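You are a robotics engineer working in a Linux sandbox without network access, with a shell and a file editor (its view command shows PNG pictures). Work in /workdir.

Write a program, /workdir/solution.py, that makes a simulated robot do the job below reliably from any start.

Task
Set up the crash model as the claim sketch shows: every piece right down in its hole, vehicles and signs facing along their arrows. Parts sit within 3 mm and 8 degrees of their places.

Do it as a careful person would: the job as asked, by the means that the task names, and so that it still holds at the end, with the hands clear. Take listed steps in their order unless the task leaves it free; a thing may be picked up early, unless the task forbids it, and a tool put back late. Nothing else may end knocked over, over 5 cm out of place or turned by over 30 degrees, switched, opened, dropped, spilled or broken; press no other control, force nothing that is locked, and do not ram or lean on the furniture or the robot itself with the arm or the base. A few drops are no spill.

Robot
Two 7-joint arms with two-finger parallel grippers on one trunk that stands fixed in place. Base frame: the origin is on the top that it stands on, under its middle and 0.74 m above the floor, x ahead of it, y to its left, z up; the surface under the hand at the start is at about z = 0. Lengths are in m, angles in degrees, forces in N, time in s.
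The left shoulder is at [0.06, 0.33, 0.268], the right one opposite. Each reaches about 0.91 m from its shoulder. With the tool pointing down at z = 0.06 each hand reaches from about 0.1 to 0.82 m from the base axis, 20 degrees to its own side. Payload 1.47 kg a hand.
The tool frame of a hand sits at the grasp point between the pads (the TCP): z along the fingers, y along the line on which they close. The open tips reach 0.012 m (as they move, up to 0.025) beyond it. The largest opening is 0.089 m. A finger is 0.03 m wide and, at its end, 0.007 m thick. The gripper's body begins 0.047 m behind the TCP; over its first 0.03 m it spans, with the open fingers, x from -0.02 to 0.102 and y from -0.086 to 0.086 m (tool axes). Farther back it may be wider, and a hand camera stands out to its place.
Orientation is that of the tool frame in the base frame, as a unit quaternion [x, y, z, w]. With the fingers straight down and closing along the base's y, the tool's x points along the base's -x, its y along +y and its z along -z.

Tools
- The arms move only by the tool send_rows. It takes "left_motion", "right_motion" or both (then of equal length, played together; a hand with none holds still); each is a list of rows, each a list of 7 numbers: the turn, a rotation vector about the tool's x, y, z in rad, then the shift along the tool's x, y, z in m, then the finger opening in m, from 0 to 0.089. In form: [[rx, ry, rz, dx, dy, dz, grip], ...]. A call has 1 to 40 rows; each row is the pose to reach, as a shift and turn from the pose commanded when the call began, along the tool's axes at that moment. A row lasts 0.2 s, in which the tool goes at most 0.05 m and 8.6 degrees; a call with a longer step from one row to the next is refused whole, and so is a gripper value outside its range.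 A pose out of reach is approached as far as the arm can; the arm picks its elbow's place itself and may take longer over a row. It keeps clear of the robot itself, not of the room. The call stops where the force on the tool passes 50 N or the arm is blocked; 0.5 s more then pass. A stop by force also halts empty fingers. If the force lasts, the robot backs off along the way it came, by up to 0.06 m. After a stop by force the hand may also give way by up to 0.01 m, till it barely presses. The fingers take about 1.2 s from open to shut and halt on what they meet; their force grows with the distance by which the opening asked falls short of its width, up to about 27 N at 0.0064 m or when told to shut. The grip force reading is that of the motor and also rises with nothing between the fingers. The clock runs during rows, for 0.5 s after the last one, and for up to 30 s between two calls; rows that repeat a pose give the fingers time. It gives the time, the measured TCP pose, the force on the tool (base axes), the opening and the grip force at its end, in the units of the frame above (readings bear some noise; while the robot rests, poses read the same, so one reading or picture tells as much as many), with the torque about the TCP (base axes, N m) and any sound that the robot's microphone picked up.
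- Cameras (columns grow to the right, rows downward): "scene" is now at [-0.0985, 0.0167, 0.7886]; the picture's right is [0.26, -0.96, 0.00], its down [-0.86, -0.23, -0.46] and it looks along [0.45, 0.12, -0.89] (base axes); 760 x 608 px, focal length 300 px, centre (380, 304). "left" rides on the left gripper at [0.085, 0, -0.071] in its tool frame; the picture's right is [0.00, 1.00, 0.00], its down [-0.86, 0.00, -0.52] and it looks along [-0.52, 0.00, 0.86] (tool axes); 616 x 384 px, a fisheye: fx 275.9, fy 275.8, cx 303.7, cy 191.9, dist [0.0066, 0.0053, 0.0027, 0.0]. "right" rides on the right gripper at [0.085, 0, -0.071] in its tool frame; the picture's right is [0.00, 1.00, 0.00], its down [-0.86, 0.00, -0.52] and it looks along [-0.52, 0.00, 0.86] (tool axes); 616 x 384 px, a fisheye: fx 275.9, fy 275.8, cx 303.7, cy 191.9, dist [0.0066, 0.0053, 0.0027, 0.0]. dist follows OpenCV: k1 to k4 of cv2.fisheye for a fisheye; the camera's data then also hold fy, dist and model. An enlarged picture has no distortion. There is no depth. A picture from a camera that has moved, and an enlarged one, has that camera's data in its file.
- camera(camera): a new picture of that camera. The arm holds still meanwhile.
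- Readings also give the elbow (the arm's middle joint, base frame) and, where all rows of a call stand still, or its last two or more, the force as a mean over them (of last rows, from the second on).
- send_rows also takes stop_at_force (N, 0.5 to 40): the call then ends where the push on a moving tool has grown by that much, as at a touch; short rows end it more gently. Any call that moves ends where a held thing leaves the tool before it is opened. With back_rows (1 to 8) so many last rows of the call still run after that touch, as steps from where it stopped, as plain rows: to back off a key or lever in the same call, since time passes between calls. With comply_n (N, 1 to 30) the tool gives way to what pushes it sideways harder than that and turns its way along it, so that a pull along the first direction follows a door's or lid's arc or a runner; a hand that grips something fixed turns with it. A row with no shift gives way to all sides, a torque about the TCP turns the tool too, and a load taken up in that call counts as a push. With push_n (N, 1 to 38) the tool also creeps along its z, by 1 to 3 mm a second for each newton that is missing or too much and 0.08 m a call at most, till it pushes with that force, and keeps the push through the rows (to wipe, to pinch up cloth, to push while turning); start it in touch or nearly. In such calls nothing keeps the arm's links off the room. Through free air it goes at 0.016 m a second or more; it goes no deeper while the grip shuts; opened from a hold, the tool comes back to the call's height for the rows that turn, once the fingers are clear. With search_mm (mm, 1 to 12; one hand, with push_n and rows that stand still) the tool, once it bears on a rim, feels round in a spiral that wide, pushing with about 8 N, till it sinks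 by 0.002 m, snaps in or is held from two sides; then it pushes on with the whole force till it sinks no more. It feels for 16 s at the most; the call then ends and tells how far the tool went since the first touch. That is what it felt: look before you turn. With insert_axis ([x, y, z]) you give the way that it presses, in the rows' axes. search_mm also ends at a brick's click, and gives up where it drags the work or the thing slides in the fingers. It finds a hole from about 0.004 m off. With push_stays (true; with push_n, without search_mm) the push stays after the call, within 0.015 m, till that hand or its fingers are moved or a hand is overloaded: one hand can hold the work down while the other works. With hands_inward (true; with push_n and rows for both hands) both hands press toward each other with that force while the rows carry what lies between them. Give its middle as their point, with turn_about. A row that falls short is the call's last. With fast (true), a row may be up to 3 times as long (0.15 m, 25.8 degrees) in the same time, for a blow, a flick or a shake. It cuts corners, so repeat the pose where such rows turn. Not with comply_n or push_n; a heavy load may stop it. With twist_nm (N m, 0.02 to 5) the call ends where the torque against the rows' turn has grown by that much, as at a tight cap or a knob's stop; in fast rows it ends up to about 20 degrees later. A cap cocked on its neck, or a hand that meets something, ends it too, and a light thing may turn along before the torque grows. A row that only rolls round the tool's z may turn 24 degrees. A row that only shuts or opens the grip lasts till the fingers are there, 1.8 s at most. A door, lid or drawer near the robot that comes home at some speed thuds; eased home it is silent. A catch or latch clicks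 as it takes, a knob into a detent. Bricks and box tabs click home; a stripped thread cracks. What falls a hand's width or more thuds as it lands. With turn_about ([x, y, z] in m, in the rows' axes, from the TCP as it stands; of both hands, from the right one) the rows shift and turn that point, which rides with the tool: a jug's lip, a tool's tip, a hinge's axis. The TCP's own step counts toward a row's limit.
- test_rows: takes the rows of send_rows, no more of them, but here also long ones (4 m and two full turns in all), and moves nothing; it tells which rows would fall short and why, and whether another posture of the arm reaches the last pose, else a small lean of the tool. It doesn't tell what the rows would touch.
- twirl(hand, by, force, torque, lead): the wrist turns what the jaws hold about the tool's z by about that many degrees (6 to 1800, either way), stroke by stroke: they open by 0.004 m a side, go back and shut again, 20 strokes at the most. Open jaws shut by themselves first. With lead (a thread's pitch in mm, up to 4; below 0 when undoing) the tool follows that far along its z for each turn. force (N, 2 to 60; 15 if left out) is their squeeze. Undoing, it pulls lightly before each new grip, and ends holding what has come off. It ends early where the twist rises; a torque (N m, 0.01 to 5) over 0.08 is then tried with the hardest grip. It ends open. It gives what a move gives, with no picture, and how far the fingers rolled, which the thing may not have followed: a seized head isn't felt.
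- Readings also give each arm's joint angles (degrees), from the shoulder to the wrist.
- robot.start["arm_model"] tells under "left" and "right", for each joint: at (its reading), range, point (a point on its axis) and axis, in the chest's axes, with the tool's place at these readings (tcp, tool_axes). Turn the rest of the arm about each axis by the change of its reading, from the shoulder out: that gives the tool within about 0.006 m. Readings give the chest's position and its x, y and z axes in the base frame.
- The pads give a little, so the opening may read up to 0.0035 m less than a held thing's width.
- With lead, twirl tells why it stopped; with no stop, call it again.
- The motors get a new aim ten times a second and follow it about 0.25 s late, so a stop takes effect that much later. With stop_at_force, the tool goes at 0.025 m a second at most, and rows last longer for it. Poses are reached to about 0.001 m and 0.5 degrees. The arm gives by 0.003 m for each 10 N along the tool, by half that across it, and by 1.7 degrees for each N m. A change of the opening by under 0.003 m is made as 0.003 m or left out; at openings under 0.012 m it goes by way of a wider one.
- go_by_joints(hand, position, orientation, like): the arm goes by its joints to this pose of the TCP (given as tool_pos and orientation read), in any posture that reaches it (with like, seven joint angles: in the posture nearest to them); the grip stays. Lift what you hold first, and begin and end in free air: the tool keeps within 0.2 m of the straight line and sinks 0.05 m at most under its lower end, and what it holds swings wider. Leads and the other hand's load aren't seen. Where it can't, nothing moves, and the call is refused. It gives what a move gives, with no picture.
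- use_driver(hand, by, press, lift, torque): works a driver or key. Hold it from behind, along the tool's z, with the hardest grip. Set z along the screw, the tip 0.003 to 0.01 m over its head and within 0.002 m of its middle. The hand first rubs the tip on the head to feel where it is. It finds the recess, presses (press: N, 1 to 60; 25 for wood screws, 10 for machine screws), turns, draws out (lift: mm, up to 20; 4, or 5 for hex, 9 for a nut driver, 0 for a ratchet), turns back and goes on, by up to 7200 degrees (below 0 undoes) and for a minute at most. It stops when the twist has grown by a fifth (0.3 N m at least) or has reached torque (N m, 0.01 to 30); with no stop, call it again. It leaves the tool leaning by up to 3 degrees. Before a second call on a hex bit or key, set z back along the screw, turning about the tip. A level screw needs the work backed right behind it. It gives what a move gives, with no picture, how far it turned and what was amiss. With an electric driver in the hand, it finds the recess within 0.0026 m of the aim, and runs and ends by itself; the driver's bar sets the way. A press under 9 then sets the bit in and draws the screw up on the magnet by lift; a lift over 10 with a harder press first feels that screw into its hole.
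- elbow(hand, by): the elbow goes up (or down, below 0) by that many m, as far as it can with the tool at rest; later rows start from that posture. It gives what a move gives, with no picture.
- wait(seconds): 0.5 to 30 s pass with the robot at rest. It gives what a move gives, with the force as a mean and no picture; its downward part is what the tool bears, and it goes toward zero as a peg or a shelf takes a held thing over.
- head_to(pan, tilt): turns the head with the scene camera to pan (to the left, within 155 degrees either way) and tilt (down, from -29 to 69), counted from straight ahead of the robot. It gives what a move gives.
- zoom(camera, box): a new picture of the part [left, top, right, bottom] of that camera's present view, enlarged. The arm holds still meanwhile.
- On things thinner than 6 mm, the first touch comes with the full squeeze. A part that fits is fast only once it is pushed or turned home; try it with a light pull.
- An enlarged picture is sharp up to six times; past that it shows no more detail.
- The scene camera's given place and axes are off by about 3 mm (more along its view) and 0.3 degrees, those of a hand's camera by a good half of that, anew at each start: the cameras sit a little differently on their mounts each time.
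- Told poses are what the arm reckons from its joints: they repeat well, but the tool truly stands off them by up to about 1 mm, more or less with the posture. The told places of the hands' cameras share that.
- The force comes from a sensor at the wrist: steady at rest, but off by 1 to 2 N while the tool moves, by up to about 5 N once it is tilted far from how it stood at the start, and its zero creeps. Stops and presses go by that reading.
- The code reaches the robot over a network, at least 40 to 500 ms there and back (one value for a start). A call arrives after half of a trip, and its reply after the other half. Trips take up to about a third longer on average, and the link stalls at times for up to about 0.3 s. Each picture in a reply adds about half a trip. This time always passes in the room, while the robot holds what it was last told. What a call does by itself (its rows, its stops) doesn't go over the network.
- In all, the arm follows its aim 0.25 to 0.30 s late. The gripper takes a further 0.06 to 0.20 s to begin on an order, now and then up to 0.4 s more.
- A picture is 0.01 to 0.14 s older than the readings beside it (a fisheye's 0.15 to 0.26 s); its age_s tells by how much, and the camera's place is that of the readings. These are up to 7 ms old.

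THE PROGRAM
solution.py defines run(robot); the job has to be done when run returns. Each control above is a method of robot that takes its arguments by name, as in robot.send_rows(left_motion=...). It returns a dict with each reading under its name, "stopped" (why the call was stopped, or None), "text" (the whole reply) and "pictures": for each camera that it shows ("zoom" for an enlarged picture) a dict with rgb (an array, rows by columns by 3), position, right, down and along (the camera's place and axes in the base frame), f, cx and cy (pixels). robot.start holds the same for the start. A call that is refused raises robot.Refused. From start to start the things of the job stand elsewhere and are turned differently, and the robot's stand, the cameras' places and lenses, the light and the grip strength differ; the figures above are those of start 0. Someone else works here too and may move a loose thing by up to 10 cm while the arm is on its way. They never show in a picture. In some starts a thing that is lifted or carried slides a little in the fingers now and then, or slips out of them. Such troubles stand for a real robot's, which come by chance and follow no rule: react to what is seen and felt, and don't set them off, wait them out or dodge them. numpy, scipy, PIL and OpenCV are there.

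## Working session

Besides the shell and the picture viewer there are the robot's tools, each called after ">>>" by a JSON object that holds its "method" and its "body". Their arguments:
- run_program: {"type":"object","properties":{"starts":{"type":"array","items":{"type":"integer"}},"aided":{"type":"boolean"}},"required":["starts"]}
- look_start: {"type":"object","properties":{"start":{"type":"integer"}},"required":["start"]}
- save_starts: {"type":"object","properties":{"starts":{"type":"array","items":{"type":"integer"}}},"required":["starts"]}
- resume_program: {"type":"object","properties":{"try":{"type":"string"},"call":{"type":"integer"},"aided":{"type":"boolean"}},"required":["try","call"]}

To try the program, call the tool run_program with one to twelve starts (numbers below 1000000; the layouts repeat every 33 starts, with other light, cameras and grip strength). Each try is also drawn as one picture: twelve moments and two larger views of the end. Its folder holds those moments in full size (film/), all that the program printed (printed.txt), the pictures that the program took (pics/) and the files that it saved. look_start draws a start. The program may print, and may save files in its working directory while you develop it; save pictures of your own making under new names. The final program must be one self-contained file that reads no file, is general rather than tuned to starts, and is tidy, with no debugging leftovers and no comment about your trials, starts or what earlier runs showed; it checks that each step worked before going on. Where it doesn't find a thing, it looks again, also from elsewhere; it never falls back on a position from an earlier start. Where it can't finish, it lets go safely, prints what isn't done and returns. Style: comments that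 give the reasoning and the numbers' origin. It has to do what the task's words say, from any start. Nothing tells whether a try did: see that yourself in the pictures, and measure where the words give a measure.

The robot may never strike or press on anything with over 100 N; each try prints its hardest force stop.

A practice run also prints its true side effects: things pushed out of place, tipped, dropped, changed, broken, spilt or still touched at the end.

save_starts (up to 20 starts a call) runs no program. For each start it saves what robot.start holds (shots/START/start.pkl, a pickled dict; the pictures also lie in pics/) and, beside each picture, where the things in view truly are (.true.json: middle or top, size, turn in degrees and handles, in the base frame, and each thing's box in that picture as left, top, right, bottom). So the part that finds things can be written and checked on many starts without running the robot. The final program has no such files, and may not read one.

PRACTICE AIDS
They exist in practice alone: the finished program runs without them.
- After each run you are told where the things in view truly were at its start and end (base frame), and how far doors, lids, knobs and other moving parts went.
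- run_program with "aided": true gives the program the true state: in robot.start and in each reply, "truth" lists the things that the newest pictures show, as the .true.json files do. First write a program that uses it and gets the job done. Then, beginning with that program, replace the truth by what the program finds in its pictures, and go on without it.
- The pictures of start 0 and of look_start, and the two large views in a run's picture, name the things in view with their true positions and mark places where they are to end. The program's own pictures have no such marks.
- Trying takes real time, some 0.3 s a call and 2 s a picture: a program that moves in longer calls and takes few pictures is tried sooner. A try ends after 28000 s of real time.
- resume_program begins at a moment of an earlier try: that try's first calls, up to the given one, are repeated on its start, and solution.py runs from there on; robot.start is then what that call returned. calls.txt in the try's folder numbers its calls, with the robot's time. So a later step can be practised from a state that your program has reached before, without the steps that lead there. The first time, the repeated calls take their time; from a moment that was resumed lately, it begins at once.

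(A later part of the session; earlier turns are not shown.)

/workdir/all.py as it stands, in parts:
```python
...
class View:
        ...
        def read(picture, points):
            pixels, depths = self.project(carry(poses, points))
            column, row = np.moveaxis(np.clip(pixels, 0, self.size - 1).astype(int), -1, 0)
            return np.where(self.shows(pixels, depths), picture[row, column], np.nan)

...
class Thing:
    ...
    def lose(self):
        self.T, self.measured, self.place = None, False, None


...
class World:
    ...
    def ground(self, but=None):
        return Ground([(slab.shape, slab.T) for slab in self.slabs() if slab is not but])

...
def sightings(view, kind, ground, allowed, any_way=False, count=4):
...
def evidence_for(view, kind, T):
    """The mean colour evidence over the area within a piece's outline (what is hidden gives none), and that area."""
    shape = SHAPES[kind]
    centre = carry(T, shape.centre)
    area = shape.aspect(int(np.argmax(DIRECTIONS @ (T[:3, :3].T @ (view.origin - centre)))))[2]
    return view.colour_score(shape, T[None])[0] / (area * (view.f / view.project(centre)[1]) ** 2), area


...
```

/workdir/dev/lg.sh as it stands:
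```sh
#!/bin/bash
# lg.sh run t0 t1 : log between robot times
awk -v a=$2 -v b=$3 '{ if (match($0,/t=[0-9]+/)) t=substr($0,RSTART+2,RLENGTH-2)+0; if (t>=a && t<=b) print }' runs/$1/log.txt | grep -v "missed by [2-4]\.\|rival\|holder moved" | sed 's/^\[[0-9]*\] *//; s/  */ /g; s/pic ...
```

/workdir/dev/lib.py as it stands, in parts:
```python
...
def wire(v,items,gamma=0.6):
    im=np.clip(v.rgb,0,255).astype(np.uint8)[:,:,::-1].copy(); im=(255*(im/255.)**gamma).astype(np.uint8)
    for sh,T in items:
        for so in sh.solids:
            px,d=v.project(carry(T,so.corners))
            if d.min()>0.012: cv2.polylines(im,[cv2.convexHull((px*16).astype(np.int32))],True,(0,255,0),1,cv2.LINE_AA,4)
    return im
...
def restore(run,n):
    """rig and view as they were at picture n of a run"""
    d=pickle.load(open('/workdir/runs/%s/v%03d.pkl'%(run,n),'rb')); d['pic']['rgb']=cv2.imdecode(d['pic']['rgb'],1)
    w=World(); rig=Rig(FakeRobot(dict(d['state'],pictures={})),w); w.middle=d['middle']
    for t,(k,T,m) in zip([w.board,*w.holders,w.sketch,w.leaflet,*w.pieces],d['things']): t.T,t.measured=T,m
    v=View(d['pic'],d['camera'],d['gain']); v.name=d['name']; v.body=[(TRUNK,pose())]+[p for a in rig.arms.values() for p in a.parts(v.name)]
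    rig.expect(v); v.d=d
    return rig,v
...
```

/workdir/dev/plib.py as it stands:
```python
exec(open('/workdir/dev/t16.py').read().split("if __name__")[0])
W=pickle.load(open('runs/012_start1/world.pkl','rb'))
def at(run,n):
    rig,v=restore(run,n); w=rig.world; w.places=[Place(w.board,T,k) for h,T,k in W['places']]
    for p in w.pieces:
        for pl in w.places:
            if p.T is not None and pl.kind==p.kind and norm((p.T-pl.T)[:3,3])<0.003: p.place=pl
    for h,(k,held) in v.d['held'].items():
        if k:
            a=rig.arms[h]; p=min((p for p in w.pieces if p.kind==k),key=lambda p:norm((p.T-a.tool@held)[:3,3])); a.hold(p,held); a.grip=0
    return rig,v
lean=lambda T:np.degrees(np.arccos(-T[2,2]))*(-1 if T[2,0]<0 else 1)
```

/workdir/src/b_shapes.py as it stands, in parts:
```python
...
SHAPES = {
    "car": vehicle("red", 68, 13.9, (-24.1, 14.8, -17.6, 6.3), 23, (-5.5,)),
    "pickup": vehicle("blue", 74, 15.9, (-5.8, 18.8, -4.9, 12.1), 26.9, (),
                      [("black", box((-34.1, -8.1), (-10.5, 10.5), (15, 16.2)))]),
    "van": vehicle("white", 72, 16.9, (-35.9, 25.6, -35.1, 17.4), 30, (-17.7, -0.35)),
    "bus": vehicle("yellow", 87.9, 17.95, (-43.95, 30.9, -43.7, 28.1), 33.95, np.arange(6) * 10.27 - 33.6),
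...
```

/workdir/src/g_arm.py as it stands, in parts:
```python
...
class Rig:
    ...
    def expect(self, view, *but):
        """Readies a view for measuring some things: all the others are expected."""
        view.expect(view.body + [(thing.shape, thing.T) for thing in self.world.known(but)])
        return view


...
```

```bash
cd /workdir; bash dev/lg.sh 023_start12 0 195 | grep -v "refit\|bearings\|posture off\|^read\|trued" | cut -c1-400 | head -80
```

```text
#1s t=17 board (array([345.32, 21.18, 15.89]), 'yaw -90.0 share 0.87')
sketch (array([ 521.48, -244.64, -3.12]), 'yaw -87.4 share 0.83')
leaflet (array([523.83, 254.39, -2.33]), 'yaw -91.5 share 0.81')
holder (array([ 316.24, -278.71, 14.6 ]), 'yaw -85.9 share 0.87')
holder (array([303.82, 336.21, 15.75]), 'yaw -91.1 share 0.75')
#2l t=25 pads left [0.12 0.77 1.02] shares 0.77 0.92 [349.61 19.56 20. ]
#3r t=35 pads right [ 2.03 1.14 -0.83] shares 0.73 0.87 [350.38 20.52 20. ]
#4s t=41 read car (-40, -22, 0) 0 match 0.87 lead 6537
#5s t=41 still there? board 0.86 [ 0.14 -0.06 -0.14]
still there? holder 0.88 [ 0.58 -0.36 -0.11]
still there? holder 0.77 [ 1.13 0.69 -0.06]
still there? sketch 0.85 [ 1.03 -0.51 -0.05]
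still there? leaflet 0.82 [1.48 0.41 0.22]
#6s t=41 #7s t=41 #8s t=41 #9s t=41 #10s t=41 #11s t=41 #12s t=41 #13s t=41 #14s t=41 #15s t=41 #16s t=41 #17s t=41 found tree scene 0.96 [532. 270. 21.] up -0.30
found tree scene 0.96 [ 483. -282. 34.] up 1.00
found pickup scene 0.70 [ 373. -485. 18.] up 1.00
found van scene 0.50 [ 334. -471. 21.] up 0.91
found marker scene 0.95 [ 297. -286. 40.] up 1.00
found stop sign scene 0.88 [ 352. -226. 46.] up 1.00
found school sign scene 0.73 [ 427. -414. 6.] up -0.08
found speed sign scene 0.90 [346. 387. 46.] up 1.00
found stop sign scene 0.87 [343. 278. 46.] up 1.00
found lamp scene 0.97 [ 416. -276. 49.] up 1.00
found barrel scene 0.88 [486. 361. 16.] up 1.00
found barrel scene 0.89 [ 102. -252. 16.] up 1.00
found hydrant scene 0.95 [135. 53. 18.] up 1.00
#18l t=80 found bus left 0.77 [132. 452. 21.] up 0.97
found car left 0.85 [226. 488. 16.] up 1.00
examined car as car 0.87 [226. 489.1 15.8] moved 0.7 up 1.00 gap -0.2 plain
examined bus as bus 0.89 [133. 453.5 21.7] moved 1.3 up 0.96 gap 0.2 plain
examined barrel as barrel 0.90 [486.3 363.9 16. ] moved 3.4 up 1.00 gap -0.0 plain
examined stop sign as stop sign 0.88 [343.2 280.5 46.3] moved 2.6 up 1.00 gap 0.1 
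examined speed sign as speed sign 0.88 [345.3 390.3 45.9] moved 3.2 up 1.00 gap -0.0 plain
examined stop sign as stop sign 0.89 [342.9 280.5 46.3] moved 0.3 up 1.00 gap 0.2 plain
examined tree as tree 0.91 [528.7 268.3 27.1] moved 7.6 up -0.68 gap 0.2 plain
#26l t=118 examined hydrant as hydrant 0.94 [133. 52.7 17.6] moved 2.3 up 1.00 gap 0.1 plain
examined marker as marker 0.98 [ 296.5 -287. 39.9] moved 1.1 up 1.00 gap 0.1 plain
examined stop sign as stop sign 0.90 [ 352.2 -225.9 46.3] moved 0.5 up 1.00 gap 0.3 plain
examined tree as tree 0.87 [ 484. -283.8 34.4] moved 1.5 up 1.00 gap 0.1 plain
examined lamp as lamp 0.97 [ 416. -276.7 49.4] moved 1.1 up 1.00 gap -0.0 plain
#31r t=142 examined barrel as barrel 0.89 [ 101.1 -251.6 16. ] moved 0.8 up 1.00 gap -0.1 plain
#32r t=146 examined pickup as pickup 0.80 [ 375. -488.4 18.1] moved 3.4 up 1.00 gap 0.1 plain
#33r t=146 examined van as van 0.00 [ 336.1 -471.8 21.8] moved 2.5 up 0.90 gap -0.0 plain
examined school sign as school sign 0.86 [ 429.1 -416.9 5.5] moved 4.0 up -0.07 gap 0.1 plain
#35r t=154 examined van as van 0.00 [ 334.2 -474. 22. ] moved 2.8 up 0.91 gap 0.0 plain
#36s t=159 still there? board 0.86 [-0.17 -1.03 -0.14]
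still there? holder 0.88 [-0.7 0.95 -0.1 ]
still there? holder 0.78 [ 0.79 -2.57 0.02]
still there? sketch 0.84 [ 1.07 -0.48 -0.05]
still there? leaflet 0.83 [1.47 0.4 0.22]
#37s t=159 #38s t=159 #39s t=159 #40s t=159 #41s t=159 #42s t=159 #43s t=159 #44s t=159 #45s t=159 #46s t=159 #47s t=159 #48s t=159 found van scene 0.84 [262. 435. 32.] up 0.43
examined van as van 0.00 [261.8 434.7 31.5] moved 0.4 up 0.43 gap 0.0 plain
#50s t=176 still there? board 0.86 [-0.18 -1.04 -0.14]
still there? holder 0.88 [-0.64 0.97 -0.1 ]
still there? holder 0.79 [-0.02 -1.81 0.14]
still there? sketch 0.84 [ 1.07 -0.49 -0.04]
still there? leaflet 0.83 [1.47 0.4 0.23]
#51s t=176 #52s t=176 #53s t=176 #54s t=176 #55s t=176 #56s t=176 #57s t=176 #58s t=176 #59s t=176 #60s t=176 #61s t=176 #62s t=176 found van scene 0.86 [266. 436. 32.] up 0.43
examined van as van 0.00 [265.9 436.1 32.9] moved 0.8 up 0.40 gap -0.0 plain
MOVE car up 1.00 left w24 tip [ 7. 0. 18.] lean -10/-10 cost 5.1 -> OWN t=190
```

```bash
cd /workdir; bash dev/lg.sh 023_start12 612 835 | grep -v "refit\|bearings\|posture off\|^read\|trued" | cut -c1-300 | head -80;  bash dev/lg.sh 023_start12 944 1002 | grep -v "refit\|bearings\|posture off\|^read\|trued" | cut -c1-300; bash dev/lg.sh 023_start12 1265 1310 | grep -v "refit\|bearings\|posture off\|^read\|trued" | cut -c1-300
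```

```text
sits? speed sign left share 0.92 [ 0.49 0.17 -0.25] [0.32 0.13 1.82]
truth: err [-0.4 -0.9 0.1] yaw -0 tilt 0/0 z 0.048
MOVE school sign up -0.07 right w14 tip [ 1. 0. 15.] lean 17/16 cost 7.5 -> flat [ 1. -0. -0.1] t=613
examined school sign as school sign 0.91 [ 428. -418.3 6.1] moved 1.9 up -0.03 gap -0.1 plain
truth: err [ 0. -0.3 1.1] yaw 117 tilt 92/94 z 0.005
replan school sign up -0.03 right w14 tip [-2. 0. 16.] lean 9/6 cost 5.9 -> flat [ 1. -0. -0.1]
gripped True gap 13.9 of 14.0 off [-0.12 -0.09 0.28]
#116r t=668 in hand: share 0.84 moved [-0.5 0.42 0.71] [-0.25 -1.43 0.52]
truth: err [ 0.6 -0.6 0.7] yaw 131 tilt 93/94 z 0.05
put school sign up -0.06 right w14 tip [-2. -0. 16.] lean 9/7 cost 5.1 -> flat [ 1. -0. -0.1]
#117r t=683 in hand: share 0.86 moved [-0.32 -0.04 0.45] [-0.19 -0.54 -0.17]
truth: err [-0.7 -0.4 0.6] yaw 176 tilt 94/94 z 0.107
stopped: send_rows stopped in row 6 (right hand): the force on the tool changed by as much as was asked; the commanded pose now lies on the row's line, as far a
examined school sign as school sign 0.92 [ 259.9 -278.1 23.5] moved 0.7 up -0.05 gap 0.2 plain
truth: err [-1.1 0.9 0.5] yaw 162 tilt 93/94 z 0.023
MOVE school sign up -0.05 right w14 tip [ 1. 0. 15.] lean 17/16 cost 6.6 -> flat [ 1. -0. -0.1] t=694
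examined school sign as school sign 0.87 [ 261. -278.3 23.7] moved 1.1 up -0.03 gap -0.3 plain
truth: err [-0. 0.7 0.7] yaw 148 tilt 92/94 z 0.023
replan school sign up -0.03 right w14 tip [ 1. 0. 15.] lean 18/16 cost 6.7 -> flat [ 1. -0. -0.1]
gripped True gap 13.9 of 14.0 off [-0.9 0.31 -0.21]
#120r t=760 in hand: share 0.93 moved [0.04 0.45 0.89] [-0.53 -1.54 0.62]
truth: err [-0.2 0.1 0.6] yaw 155 tilt 93/94 z 0.068
put school sign up -0.06 right w14 tip [ 1. -0. 15.] lean 18/18 cost 3.9 -> flat [ 1. -0. -0.1]
#121r t=776 searched 30: 0.52 -> 0.91
in hand: share 0.91 moved [ 3.21 -0.45 2.21] [-0.46 -1.99 -1.01]
truth: err [-1.3 0.4 0.8] yaw 177 tilt 96/97 z 0.091
SETBACK Setback('there is no place for the school sign') 
stopped: send_rows stopped in row 10 (right hand): the force on the tool changed by as much as was asked; the commanded pose now lies on the row's line, as far 
#122s t=794 still there? board 0.84 [ 1.79 -4.44 0.04]
still there? holder 0.89 [ 1.15 2.3 -0. ]
still there? holder 0.82 [ 0.09 -1.18 0.37]
still there? sketch 0.85 [ 1.06 -0.49 -0.04]
still there? leaflet 0.83 [1.46 0.38 0.22]
#123s t=794 #124s t=794 #125s t=794 #126s t=794 #127s t=794 #128s t=794 #129s t=794 #130s t=794 #131s t=794 #132s t=794 #133s t=794 #134s t=794 found school sign scene 0.73 [ 164. -154. 5.] up -0.07
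#136r t=820 found van right 0.85 [ 184. -421. 19.] up 0.94
examined school sign as school sign 0.90 [ 162.5 -153.6 5.5] moved 1.6 up -0.07 gap 0.1 plain
examined van as van 0.90 [ 183.8 -421.2 19.4] moved 0.4 up 0.94 gap 0.0 plain
MOVE van up 0.94 right w24 tip [-11. 0. 26.] lean -20/-40 cost 5.9 -> hole t=833
sits? van left share 0.86 [0.12 0.1 0.59] [0.29 0.44 0.02]
truth: err [-2.3 0.5 -0.7] yaw 0 tilt 0/0 z 0.031
MOVE school sign up -0.07 left w14 tip [ 1. 0. 15.] lean 17/16 cost 6.6 -> flat [ 1. -0. -0.1] t=945
examined school sign as school sign 0.86 [ 160.6 -154.4 5.2] moved 2.1 up -0.05 gap -0.5 plain
truth: err [-1.4 0.6 0.2] yaw 117 tilt 93/94 z 0.005
replan school sign up -0.05 left w14 tip [ 1. 0. 15.] lean 18/16 cost 6.3 -> flat [ 1. -0. -0.1]
gripped True gap 13.9 of 14.0 off [-0.04 -0.39 -0.19]
#153l t=984 in hand: share 0.91 moved [-0.37 1.5 0.51] [ 0.23 -0.85 1.29]
truth: err [-1.1 0.9 0.1] yaw 124 tilt 94/94 z 0.05
put school sign up -0.06 left w14 tip [ 1. -1. 15.] lean 18/17 cost 1.3 -> flat [ 1. -0. -0.1]
#154l t=990 in hand: share 0.93 moved [ 0.02 -0.32 -0.23] [ 0.23 0.11 -0.15]
truth: err [-1.3 1.1 -0.1] yaw -176 tilt 94/94 z 0.108
stopped: send_rows stopped in row 6 (left hand): the force on the tool changed by as much as was asked; the commanded pose now lies on the row's line, as far al
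examined school sign as school sign 0.93 [ 259.9 -278.5 23.7] moved 1.1 up -0.04 gap -0.1 plain
truth: err [-2.1 1.5 0.7] yaw 169 tilt 92/94 z 0.023
no plan for school sign
MOVE tree up -0.68 left w32 tip [ 3. 1. 36.] lean 35/-16 cost 6.5 -> flat [-1. 0. 0.] t=1001
sits? lamp left share 0.93 [0.03 0.07 0.02] [-0.1 0.02 -0.09]
truth: err [-2.2 1. -1.2] yaw 0 tilt 0/0 z 0.052
MOVE school sign up -0.04 left w14 tip [ 1. 0. 15.] lean 18/16 cost 6.5 -> flat [ 1. -0. -0.1] t=1266
examined school sign as school sign 0.89 [ 259.8 -278.7 23.4] moved 0.3 up -0.05 gap -0.2 plain
truth: err [-2.2 1.3 0.4] yaw -178 tilt 93/94 z 0.023
replan school sign up -0.05 left w14 tip [ 1. 0. 15.] lean 17/16 cost 5.2 -> flat [ 1. -0. -0.1]
gripped True gap 13.9 of 14.0 off [-0.25 -0.78 0.34]
#176l t=1282 in hand: share 0.91 moved [0.22 1.67 0.79] [-0.72 -1.26 0.83]
truth: err [-2. 0.9 0. ] yaw 168 tilt 94/94 z 0.068
put school sign up -0.06 left w14 tip [ 1. -1. 16.] lean 18/17 cost 1.8 -> flat [ 1. -0. -0.1]
#177l t=1288 in hand: share 0.94 moved [ 0.01 0.04 -0.01] [-0.24 0.63 -0.04]
truth: err [-1.6 0.5 1. ] yaw 173 tilt 93/94 z 0.107
stopped: send_rows stopped in row 6 (left hand): the force on the tool changed by as much as was asked; the commanded pose now lies on the row's line, as far al
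examined school sign as school sign 0.87 [319.8 320.9 23.7] moved 0.7 up -0.03 gap -0.1 plain
truth: err [-1.2 0.9 0.7] yaw 116 tilt 92/94 z 0.023
MOVE school sign up -0.03 right w5 tip [ 6. 0. 14.] lean 52/-40 cost 11.9 -> OWN t=1299
```

```bash
cd /workdir; sed -n 60,110p src/b_shapes.py; grep -n "picture" runs/023_start12/log.txt | sed -n '114,120p'; cat dev/show.py | head -30; python dev/show.py 023_start12 39 40 43 44 118 119 -c 3 -s 0.7
```

```text
def sign(outline, *faces):
    """A plate with this outline (y, z about its middle, 52 mm up); `faces`: (colour, share) on its front."""
    def plate(share, xs):
        return prism(np.array(outline) * share, xs)[:, [1, 0, 2]] + (0, 0, 52.1)
    print_ = [(colour, plate(share, (2.4, 2.65 + 0.05 * k))) for k, (colour, share) in enumerate(faces)]
    return post("grey", 54 + min(z for _, z in outline), ("grey", plate(1, (-2.6, 2.6))), *print_)


def hydrant():
    nozzle = lathe((2.3, -7.4), (2.3, 7.4), sides=12)
    return Shape([peg(), ("red", lathe((7.9, 0), (7.9, 2.1), (5.9, 3))), ("red", lathe((5.9, 2.5), (5.9, 17.9))),
                  ("red", lathe((5.9, 17.7), (6.9, 18.8), (4.4, 23.7), (1, 26))),
                  ("red", nozzle[:, [2, 0, 1]] + (0, 0, 13.9)), ("red", nozzle[:, [0, 2, 1]] + (0, 0, 13.9))], 0.7)


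SHAPES = {
    "car": vehicle("red", 68, 13.9, (-24.1, 14.8, -17.6, 6.3), 23, (-5.5,)),
    "pickup": vehicle("blue", 74, 15.9, (-5.8, 18.8, -4.9, 12.1), 26.9, (),
                      [("black", box((-34.1, -8.1), (-10.5, 10.5), (15, 16.2)))]),
    "van": vehicle("white", 72, 16.9, (-35.9, 25.6, -35.1, 17.4), 30, (-17.7, -0.35)),
    "bus": vehicle("yellow", 87.9, 17.95, (-43.95, 30.9, -43.7, 28.1), 33.95, np.arange(6) * 10.27 - 33.6),
    "marker": post("pink", 39, ("pink", lathe((2.3, 37.5), (6.9, 37.9), (6.9, 50), (3.9, 53)))),
    "hydrant": hydrant(),
    "barrel": Shape([peg(), ("black", lathe((9, 0), (9, 3.05))), ("orange", lathe((7.55, 3.05), (7.5, 22.1), (6.7, 23))),
                     ("white", lathe((7.77, 8.1), (7.77, 11.15))), ("white", lathe((7.77, 15.15), (7.77, 18.2)))], 0.7),
    "stop sign": sign(lathe((14.35, 0), sides=8)[:, :2], ("red", 0.9)),
    "speed sign": sign(grid((-11.1, 11.1), (-13.1, 13.1)), ("black", 0.98), ("white", 0.91)),
    "school sign": sign([(17, 0), (0, 17), (-17, 0), (0, -17)], ("black", 0.98), ("yellow", 0.9)),
    "tree": post("brown", 23, ("green", lathe((6.2, 21.6), (13.4, 26), (15.3, 31), (16.1, 38), (15.3, 45), (12.8, 51),
                                              (8.2, 56), (3.6, 59.3)))),
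    "lamp": post("black", 54.2, ("cream", lathe((6.65, 54.2), (6.65, 64.3))),
                 ("black", lathe((6.8, 64.3), (6.8, 66.1), (1.2, 72)))),
}

# The board's and the sketch's map share axes: x to the right and y up on the sketch. Rows: x, y, turn.
HOLES = [(-110, 105, 0), (-150, 70, 0), (-66, 70, 0), (-22, 88, 0), (22, 88, 0), (110, 105, 0), (72, 70, 0),
         (150, 70, 0), (12, 32, 0), (-110, 22, 0), (125, 22, 0), (-110, -22, 0), (-40, -22, 0), (33, -30, 15),
         (125, -22, 0), (-150, -70, 0), (-66, -70, 0), (-110, -105, 0), (22, -105, 0), (72, -70, 0),
         (150, -70, 0), (125, -105, 0)]
HOLE_POSES = np.array([pose(turn(Z * a * DEG), (x * MM, y * MM, 0)) for x, y, a in HOLES])
BOARD_TOP, HOLDER_TOP = 20 * MM, 18 * MM


def street_map(road, lawn, paving, sand):
    """The crossing as rectangles (colour, xs, ys, layer); a higher layer is printed over a lower."""
    patches = [(road, (-180, 180), (-135, 135), 0)]
    for ground, sx, sy in ((lawn, -1, 1), (paving, 1, 1), (sand, -1, -1), (lawn, 1, -1)):
        patches += [("white", (45.05 * sx, 180 * sx), (45.05 * sy, 135 * sy), 1),
                    (ground, (54.2 * sx, 180 * sx), (54.2 * sy, 135 * sy), 2)]
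    patches += [("white", (53.9, 72.25), (y - 3.42, y + 3.42), 1) for y in np.arange(-3, 4) * 12.22]
514:[111]   picture 114 left t=613
523:[133]   picture 115 right t=643
530:[149]   picture 116 right t=668
535:[150]   picture 117 right t=683
540:[150]   picture 118 right t=694
548:[173]   picture 119 right t=731
555:[194]   picture 120 right t=760
exec(open('/workdir/dev/lib.py').read())
# usage: show.py run n1 n2 ... [-c cols] [-s scale] [-w]
import argparse
a=argparse.ArgumentParser(); a.add_argument('run'); a.add_argument('n',nargs='+'); a.add_argument('-c',type=int,default=3); a.add_argument('-s',type=float,default=0.8); a.add_argument('-p',action='store_true'); a=a.parse_args()
ims=[]
for n in a.n:
    run=a.run
    if ':' in n: run,n=n.split(':')
    rig,v=restore(run,int(n))
    items=[] if a.p else [(t.shape,t.T) for t in rig.world.known()]
    for h,(k,held) in v.d['held'].items():
        if k and held is not None and not a.p: items.append((SHAPES[k],rig.arms[h].tool@held))
    im=wire(v,items,0.75)
    if v.name!='scene': im=im[::-1,::-1].copy()
    im=cv2.resize(im,None,fx=a.s,fy=a.s,interpolation=cv2.INTER_AREA); cv2.putText(im,'%s %s'%(n,v.name),(5,18),0,0.6,(0,255,255),2); ims.append(im)
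mont(ims,a.c)
```

View /workdir/v/m.png

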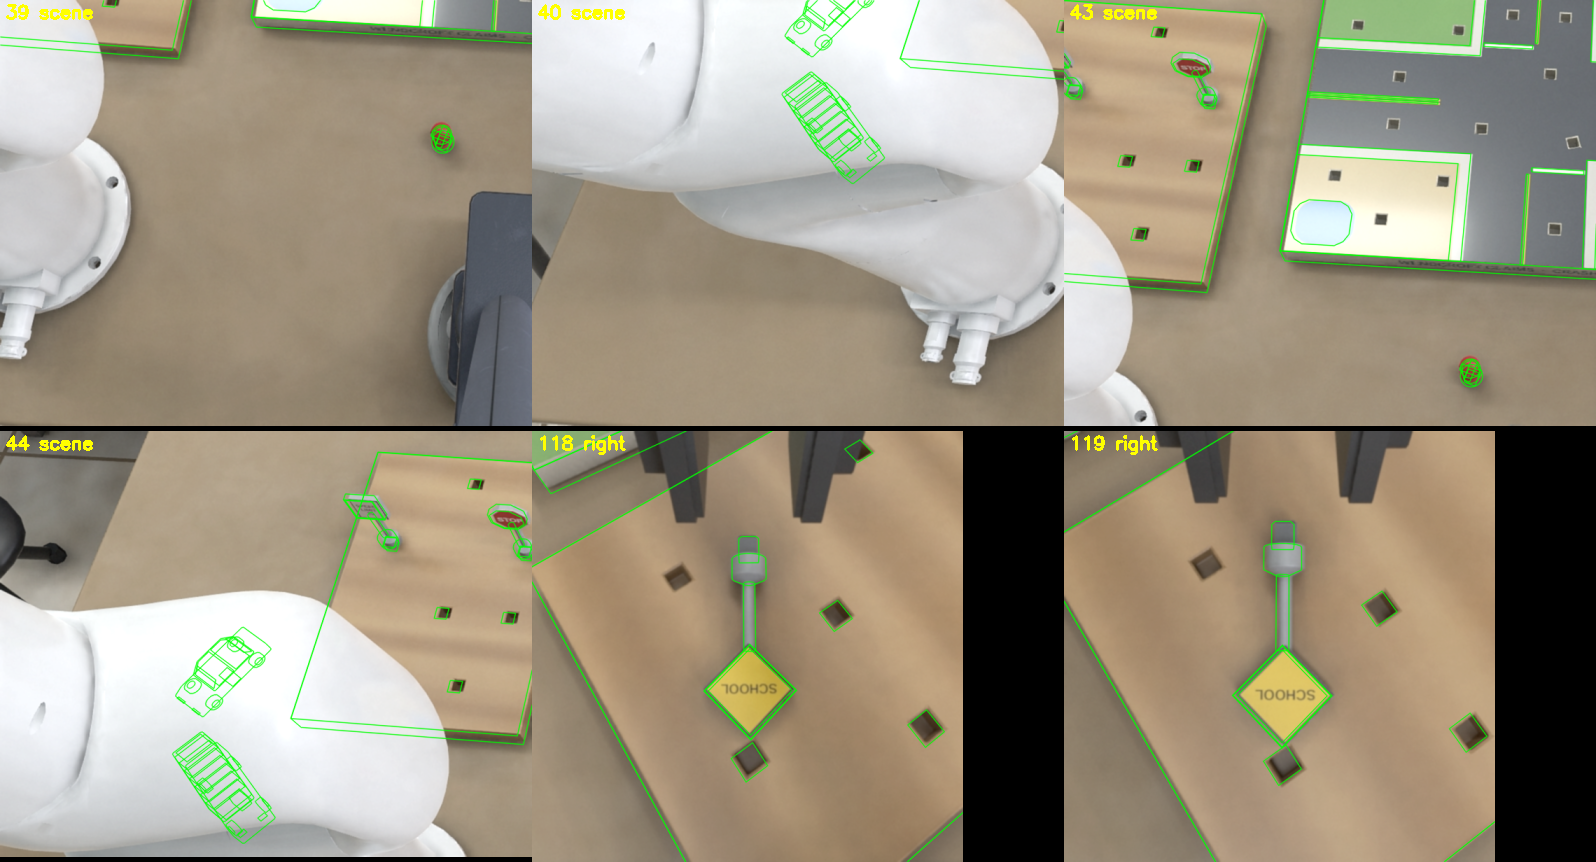

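```bash
cd /workdir; cat src/c_vision.py | sed -n 1,270p
```

```text
# ---------------------------------------------------------------- seeing

BINS = (14, 44, 44)


def colour_bins(rgb):
    """Histogram cell by brightness, redness and blueness. Logarithms make shade a mere shift."""
    log = np.log(np.asarray(rgb, np.float32) + 12)
    cells = [(log.mean(-1) - 2.5) / 3.2, (log[..., 0] - log[..., 1] + 1.2) / 3.0, (log[..., 2] - log[..., 1] + 2) / 3.2]
    return np.ravel_multi_index([np.clip(c * n, 0, n - 1).astype(np.int16) for c, n in zip(cells, BINS)], BINS)


def colour_model(index):
    """How a colour may come out under shade, gloss and what is left of a camera's colour cast."""
    random, count = np.random.default_rng(index), 40000
    shade = random.normal(-0.3, 0.65, (count, 1))
    bounce = np.clip(-shade, 0, 1.3) * random.uniform(-0.4, 1.4, (count, 1)).clip(0)        # the desk lights shaded faces warmly
    light = (np.array(list(COLOURS.values())[index]) / 255) ** 2.2 * np.exp(shade + bounce * [0.17, 0, -0.24])
    light += np.exp(random.normal(-3.7, 1.3, (count, 1))) * (random.random((count, 1)) < 0.3)
    rgb = 255 * light ** (1 / 2.2) * random.normal(1, 0.025, (count, 3)) + random.normal(0, 1.5, (count, 3))
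    counts = np.bincount(colour_bins(np.clip(rgb, 0, 255)), minlength=np.prod(BINS)).reshape(BINS)
    return gaussian_filter(counts / count, 0.5).ravel()


@lru_cache(None)
def colour_odds():
    """Log odds of each colour, for each histogram cell, against the surroundings: mostly desk and wood."""
    models = np.array([colour_model(index) for index in range(UNKNOWN)])
    around = 0.5 * models[COLOUR_INDEX["desk"]] + 0.2 * models[COLOUR_INDEX["wood"]] + 0.3 * models.mean(0) + 1e-6
    return np.log(np.clip(0.15 + np.vstack([models, 0.85 * around]) / around, 0, 20)).astype(np.float32)


class View:
    """One enlarged (pinhole) picture and what is known to be in it."""

    CELL = 4        # px to a cell of the depth buffer

    def __init__(self, picture, camera, gain):
        self.camera, self.origin = camera, camera[:3, 3]
        self.f, self.middle = picture["f"], np.array([picture["cx"], picture["cy"]]) - 0.5
        rgb = picture["rgb"].astype(np.float32)
        self.size = np.array(rgb.shape[1::-1])
        self.rgb, self.halved = cv2.GaussianBlur(rgb, (0, 0), 0.8), cv2.pyrDown(rgb)
        self.drawn = {}
        self.tint(gain)

    def tint(self, gain):
        self.rgb, self.halved = self.rgb * np.float32(gain), self.halved * np.float32(gain)
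        self.bins = colour_bins(self.halved).astype(np.int32)
        self.expect([])

    def project(self, points):
        """Pixel and depth of points."""
        local = (points - self.origin) @ self.camera[:3, :3]
        return local[..., :2] / np.maximum(local[..., 2:], 0.01) * self.f + self.middle, local[..., 2]

    def rays(self, pixels):
        """Rays through pixels, scaled to a depth of 1."""
        flat = (np.asarray(pixels, float) - self.middle) / self.f
        return np.concatenate([flat, np.ones_like(flat[..., :1])], -1) @ self.camera[:3, :3].T

    def reaches(self, point, *millimetres):
        """Lengths at a point in px, as far as an edge is to be looked for."""
        return [int(np.clip(mm * MM * self.f / norm(point - self.origin), 2, 24)) for mm in millimetres]

    def sample(self, points):
        """The colours at points, and which of the points show."""
        pixels, depths = self.project(points)
        colours = cv2.remap(self.rgb, pixels[None].astype(np.float32), None, cv2.INTER_LINEAR)[0]
        return colours, self.shows(pixels, depths)

    def draw(self, shape, T):
        """Depth and colour of a thing for each cell of the picture."""
        key = id(shape), T.tobytes()
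        if key not in self.drawn:
            cells = self.size // self.CELL
            depth, colour = np.full(cells[::-1], np.inf, np.float32), np.full(cells[::-1], UNKNOWN, np.int8)
            origin = carry(inverse(T), self.origin)
            for solid in shape.solids:
                pixels, depths = self.project(carry(T, solid.corners))
                low = np.clip(pixels.min(0) // self.CELL, 0, cells).astype(int)
                high = np.clip(pixels.max(0) // self.CELL + 1, 0, cells).astype(int)
                if depths.max() > 0.01 and (high > low).all():
                    part = np.s_[low[1]:high[1], low[0]:high[0]]
                    centres = (grid(range(low[1], high[1]), range(low[0], high[0]))[:, ::-1] + 0.5) * self.CELL - 0.5
                    t = solid.enter(origin, self.rays(centres) @ T[:3, :3]).reshape(depth[part].shape)
                    colour[part][t < depth[part]] = solid.colour
                    depth[part] = np.minimum(depth[part], t)
            self.drawn[key] = depth, colour, shape
        return self.drawn[key][:2]

    def expect(self, things):
        """Sets the other things, as (shape, pose): they hide what is behind them and explain their colours."""
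        depth = np.full((self.size // self.CELL)[::-1], 9, np.float32)
        colour = np.full(depth.shape, UNKNOWN, np.int8)
        for shape, T in things:
            its_depth, its_colour = self.draw(shape, T)
            colour = np.where(its_depth < depth, its_colour, colour)
            depth = np.minimum(depth, its_depth)
        self.depth, self.behind = cv2.erode(depth, np.ones((3, 3))), colour
        self.explained = np.zeros(self.bins.shape, np.float32)
        for index in set(np.unique(colour)) - {UNKNOWN}:
            near = cv2.dilate((colour == index).astype(np.uint8), np.ones((3, 3)))
            near = cv2.resize(near, self.bins.shape[::-1], interpolation=cv2.INTER_NEAREST)
            self.explained = np.maximum(self.explained, near * colour_odds()[index][self.bins])
        self.maps = {}

    def evidence(self, index, blur=0):
        """A colour's log odds over the picture (at half size), less what the expected things account for."""
        if (index, blur) not in self.maps:
            if blur:
                self.maps[index, blur] = cv2.GaussianBlur(self.evidence(index), (0, 0), blur / 2)
            else:
                self.maps[index, blur] = np.maximum(colour_odds()[index][self.bins] - self.explained, -1.9)
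        return self.maps[index, blur]

    def shows(self, pixels, depths, margin=0):
        """Which points lie in the picture and are not hidden by an expected thing."""
        inside = ((pixels >= margin) & (pixels <= self.size - 1 - margin)).all(-1) & (depths > 0.02)
        cells = (np.clip(pixels, 0, self.size // self.CELL * self.CELL - 1) / self.CELL).astype(int)
        slack = 2 * MM + 3 * self.CELL * depths / self.f        # a surface mustn't hide what rests on it
        return inside & (depths < self.depth[cells[..., 1], cells[..., 0]] + slack)

    def colour_score(self, shape, poses, blur=0):
        """For each pose, the evidence summed over what would show of the thing, in px."""
        if len(poses) > 1500:        # spares memory
            return np.concatenate([self.colour_score(shape, poses[k:k + 1500], blur) for k in range(0, len(poses), 1500)])
        centres = carry(poses, shape.centre)
        towards = np.einsum("nij,ni->nj", poses[:, :3, :3], self.origin - centres)
        used, which = np.unique(np.argmax(towards @ DIRECTIONS.T, 1), return_inverse=True)
        points, colours, areas = (np.array(column) for column in zip(*map(shape.aspect, used)))
        pixels, depths = self.project(carry(poses, points[which]))
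        present, layers = np.unique(colours, return_inverse=True)
        stack = np.array([self.evidence(index, blur) for index in present])
        halves = np.clip(pixels / 2 + 0.5, 0, np.array(self.bins.shape[::-1]) - 1).astype(int)
        values = stack[layers.reshape(colours.shape)[which], halves[..., 1], halves[..., 0]]
        return (values * self.shows(pixels, depths)).mean(1) * areas[which] * (self.f / depths.mean(1)) ** 2

    def holder_score(self, poses, margin):
        """For each pose of a holder, by how much its rim is redder than the desk beside it, and its holes darker."""
        def read(picture, points):
            pixels, depths = self.project(carry(poses, points))
            column, row = np.moveaxis(np.clip(pixels, 0, self.size - 1).astype(int), -1, 0)
            return np.where(self.shows(pixels, depths), picture[row, column], np.nan)

        along = np.linspace(-0.8, 0.8, 9)
        outward = np.repeat([X, -X, Y, -Y], len(along), 0)
        rim = (outward + np.cross(Z, outward) * np.tile(along, 4)[:, None]) * HOLDER.corners.max(0) * (1, 1, 0)
        log_rgb, px = np.log(self.rgb + 12), self.f / np.median(self.project(poses[:, :3, 3])[1])
        warmth = cv2.GaussianBlur(log_rgb[..., 0] - log_rgb[..., 2], (0, 0), 1.5)
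        step = read(warmth, rim - margin * outward) - read(warmth, rim + margin * outward - Z * HOLDER_TOP)
        spots = cv2.morphologyEx(log_rgb[..., 0], cv2.MORPH_BLACKHAT, np.ones((int(14 * MM * px) | 1,) * 2))
        spots = cv2.dilate(spots, np.ones((int(1.3 * margin * px) | 1,) * 2))
        # Wood and desk differ by about 0.2 in warmth. A step of twice that is something else.
        return (np.nansum(0.2 - np.abs(np.clip(step, -0.1, 0.4) - 0.2), 1)
                + np.nansum(np.clip(read(spots, HOLDER_HOLES * MM), 0, 0.7), 1))

    def outline(self, shape, T, most):
        """Points on the visible colour borders of a thing: place, outward normal in the picture, solids."""
        rows, owner = shape.edges
        origin = carry(inverse(T), self.origin)
        sight = rows[:, :3] - origin
        pixels, depths = self.project(carry(T, rows[:, :3]))
        rim = (sight * rows[:, 6:9]).sum(1) * (sight * rows[:, 9:12]).sum(1) < 0
        chosen = np.flatnonzero(rim & self.shows(pixels, depths, 6))
        chosen = chosen[np.linspace(0, len(chosen) - 1, min(len(chosen), 2 * most)).astype(int)]
        rows, owner, pixels, depths = rows[chosen], owner[chosen], pixels[chosen], depths[chosen]
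        along = self.project(carry(T, rows[:, :3] + 0.1 * MM * rows[:, 3:6]))[0] - pixels
        normals = unit(along[:, ::-1] * [1, -1])
        inward = np.array([solid.corners.mean(0) for solid in shape.solids])[owner] - rows[:, :3]
        inward = self.project(carry(T, rows[:, :3] + 0.01 * inward))[0] - pixels
        normals *= -np.sign((normals * inward).sum(1))[:, None]
        # Rays 1.5 px to either side tell which colours meet there, and whether the point is covered.
        _, inner = shape.cast(origin, self.rays(pixels - 1.5 * normals) @ T[:3, :3])
        beyond, outer = shape.cast(origin, self.rays(pixels + 1.5 * normals) @ T[:3, :3])
        slack = 1.5 * MM + 4 * depths / self.f
        good = (inner == owner) & (beyond > depths - slack) & (shape.colours[inner] != shape.colours[outer])
        return rows[good, :3], normals[good], inner[good], outer[good]

    def edges(self, shape, T, reach, most=300):
        """Looks up to `reach` px across the outline for the colour step that suits it best.

        Gives the points (in the thing's frame), their normals, the pixels found, their weights and solids.
        """
        points, normals, inner, outer = self.outline(shape, T, most)
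        if len(points) < 3:
            return points[:0], normals[:0], normals[:0], np.zeros(0), inner[:0]
        pixels = self.project(carry(T, points))[0]
        steps = np.arange(-reach - 4, reach + 5)
        lines = (pixels[:, None] + steps[:, None] * normals[:, None]).astype(np.float32)
        sideways = (1.5 * normals[:, None, ::-1] * [1, -1]).astype(np.float32)
        profile = sum(cv2.remap(self.rgb, lines + k * sideways, None, cv2.INTER_LINEAR, borderMode=cv2.BORDER_REPLICATE)
                      for k in (-1, 0, 1)) / 3
        bins = colour_bins(profile)
        odds = colour_odds()
        belongs = np.tanh((odds[shape.colours[inner, None], bins] - odds[shape.colours[outer, None], bins]) / 2)
        suits = (belongs[:, 1:-7] + belongs[:, 2:-6] - belongs[:, 6:-2] - belongs[:, 7:-1]) / 4
        root = np.sqrt(profile + 12)        # evens out the steps in light and in shade
        slope = norm(root[:, 2:] - root[:, :-2])
        before, here, after = slope[:, 2:-4], slope[:, 3:-3], slope[:, 4:-2]
        merit = 0.5 * np.log(np.minimum(here, 2.0) + 0.05) + 1.5 * suits - (steps[4:-4] / reach) ** 2
        merit[(here < before) | (here < after)] = -np.inf
        best = np.arange(len(points)), merit.argmax(1)
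        curve = np.minimum(before[best] - 2 * here[best] + after[best], -1e-6)
        offset = steps[4:-4][best[1]] + np.clip((before[best] - after[best]) / (2 * curve), -0.5, 0.5)
        weight = np.clip((here[best] - 0.15) / 0.5, 0, 1) * np.clip(0.7 + 1.5 * suits[best], 0.1, 1)
        return points, normals, pixels + offset[:, None] * normals, weight * np.isfinite(merit[best]), inner


def stiffness(shift, spin, axes=np.eye(3)):
    """Information matrix of a pose from its spreads along and about the given axes."""
    both = np.kron(np.eye(2), axes)
    return both @ np.diag(1 / np.concatenate([np.broadcast_to(shift, 3), np.broadcast_to(spin, 3)]) ** 2) @ both.T


SWELL = 0.15 * MM       # blur and glare move a whole outline in or out by about this much


def fit_edges(shape, T, view, prior, reaches, anchor=None, gap_below=None):
    """Fits a pose to the edges in a view (Gauss-Newton, with outliers faded out).

    `prior` is the information that holds it to `anchor` (T if left out). `gap_below` gives a pose's
    gap to what it rests on, and the point of touch. The outline's swell is a seventh unknown, so that
    it isn't taken for nearness. Returns the pose and the share of the outline that met an edge.
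    """
    anchor, swell = T if anchor is None else anchor, 0.0
    prior = np.pad(prior, (0, 1)) + np.diag([0] * 6 + [SWELL ** -2])
    for reach in reaches:
        points, normals, targets, weight, inner = view.edges(shape, T, reach)
        roughness = np.where(shape.colours[inner] == COLOUR_INDEX["green"], 0.7, 0.12) * MM        # a tree's crown is lumpy
        for width in (reach, reach / 2, max(reach / 4, 1.0)):
            centre, placed = carry(T, shape.centre), carry(T, points)
            pixels, depths = view.project(placed)
            miss = ((pixels - targets) * normals).sum(1) + swell * view.f / depths
            tip = -((pixels - view.middle) * normals).sum(1, keepdims=True)
            push = np.hstack([view.f * normals, tip]) / depths[:, None] @ view.camera[:3, :3].T
            J = np.column_stack([push, np.cross(placed - centre, push), view.f / depths])
            scatter = np.hypot(0.5, roughness * view.f / depths)
            w = weight / (1 + (miss / (width * 1.5 * scatter)) ** 2) ** 2
            w /= scatter ** 2 * max(1, len(miss) / 25)        # neighbours err alike: 25 count as independent
            off = np.concatenate([centre - carry(anchor, shape.centre), turn_of(T[:3, :3] @ anchor[:3, :3].T), [swell]])
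            H, g = prior + J.T @ (J * w[:, None]), prior @ off + J.T @ (w * miss)
            if gap_below:
                gap, touch = gap_below(T)
                J = np.concatenate([Z, np.cross(touch - centre, Z), [0]])
                w = 1 / (0.7 * MM) ** 2 / (1 + (gap / (6 * MM)) ** 2) ** 2
                H, g = H + w * np.outer(J, J), g + w * gap * J
            step = -np.linalg.solve(H, g)
            T, swell = nudged(T, step[:6], centre), swell + step[6]
    view.swell = swell  #dbg
    return T, np.minimum(2 * weight, 1) @ np.exp(-0.5 * (miss / (1.7 * scatter)) ** 2) / max(len(miss), 20)


def climb(score, shape, T, shift, spin, rounds=3):
    """Improves a pose by a score: random steps of the given spreads, then ever smaller."""
    random = np.random.default_rng(0)
    spread = np.concatenate([np.broadcast_to(shift, 3), np.broadcast_to(spin, 3)])
    for k in range(rounds):
        steps = random.normal(size=(150, 6)) * spread * 0.6 ** k
        steps[0] = 0
        poses = nudged(T, steps, carry(T, shape.centre))
        scores = score(poses)
        T = poses[np.argmax(scores)]
    return T, scores.max()
```

```bash
cd /workdir; cat > dev/t57.py <<'EOF'
exec(open('/workdir/dev/plib.py').read())
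ims=[]
for n in (10,44):
  rig,v=restore('023_start12',n); w=rig.world
  w.pieces[2].lose(); rig.expect(v)
  S=sorted(sightings(v,'van',w.ground(),w.on_desk),key=lambda s:-s.trust)[:2]
  for s in S: print(n,s.trust,s.share,evidence_for(v,'van',s.T),s.centre,s.gap)
  ims.append(wire(v,v.body+[(SHAPES['van'],s.T) for s in S[:1]]))
cv2.imwrite('v/m.png',np.hstack(ims[:2]))
EOF
export OMP_NUM_THREADS=1; python dev/t57.py; grep -n "HOLDER_HOLES =" -A6 src/b_shapes.py
```

```text
10 0.5084926105904832 0.6182785782824324 (np.float64(0.8891897796419406), np.float64(0.0014935886298848879)) [ 0.334 -0.471  0.021] 1.992081941679623e-05
10 0.4391953108916851 0.489540510669312 (np.float64(0.9959403661001157), np.float64(0.0019232096246285483)) [ 0.334 -0.476  0.02 ] 2.6688207019431517e-05
44 0.31215334544142354 0.6744571483697659 (np.float64(0.37545944746085025), np.float64(0.0019305321405832312)) [0.265 0.443 0.028] -2.429768076192898e-05
44 0.2679274481710322 0.5623392217497706 (np.float64(0.39493093074909325), np.float64(0.002049876736607093)) [0.268 0.452 0.025] -9.057638749438573e-05
130:HOLDER_HOLES = np.array([(3, 95, 0), (-52, 35, 0), (57.5, 35, 0), (5, -25, 0), (57.5, -25, 0), (30, -85, 0)])
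131-HOLDER = Shape([("brown", box((-85, 85), (-120, 120), (-18, 0))), *printed([("wood", (-85, 85), (-120, 120), 0)]),
132-                *printed([("brown", (x - 4.7, x + 4.7), (y - 4.7, y + 4.7), 1) for x, y, _ in HOLDER_HOLES])], 3)
133-
134-# The sketch and the leaflet are A3 sheets that lean back. A stand's origin is on the desk under the
135-# middle of the sheet's lower edge. The map is printed at 0.9 of the board's size.
136-SHEET = pose(turn(X * 60 * DEG), Z * 3 * MM)
```

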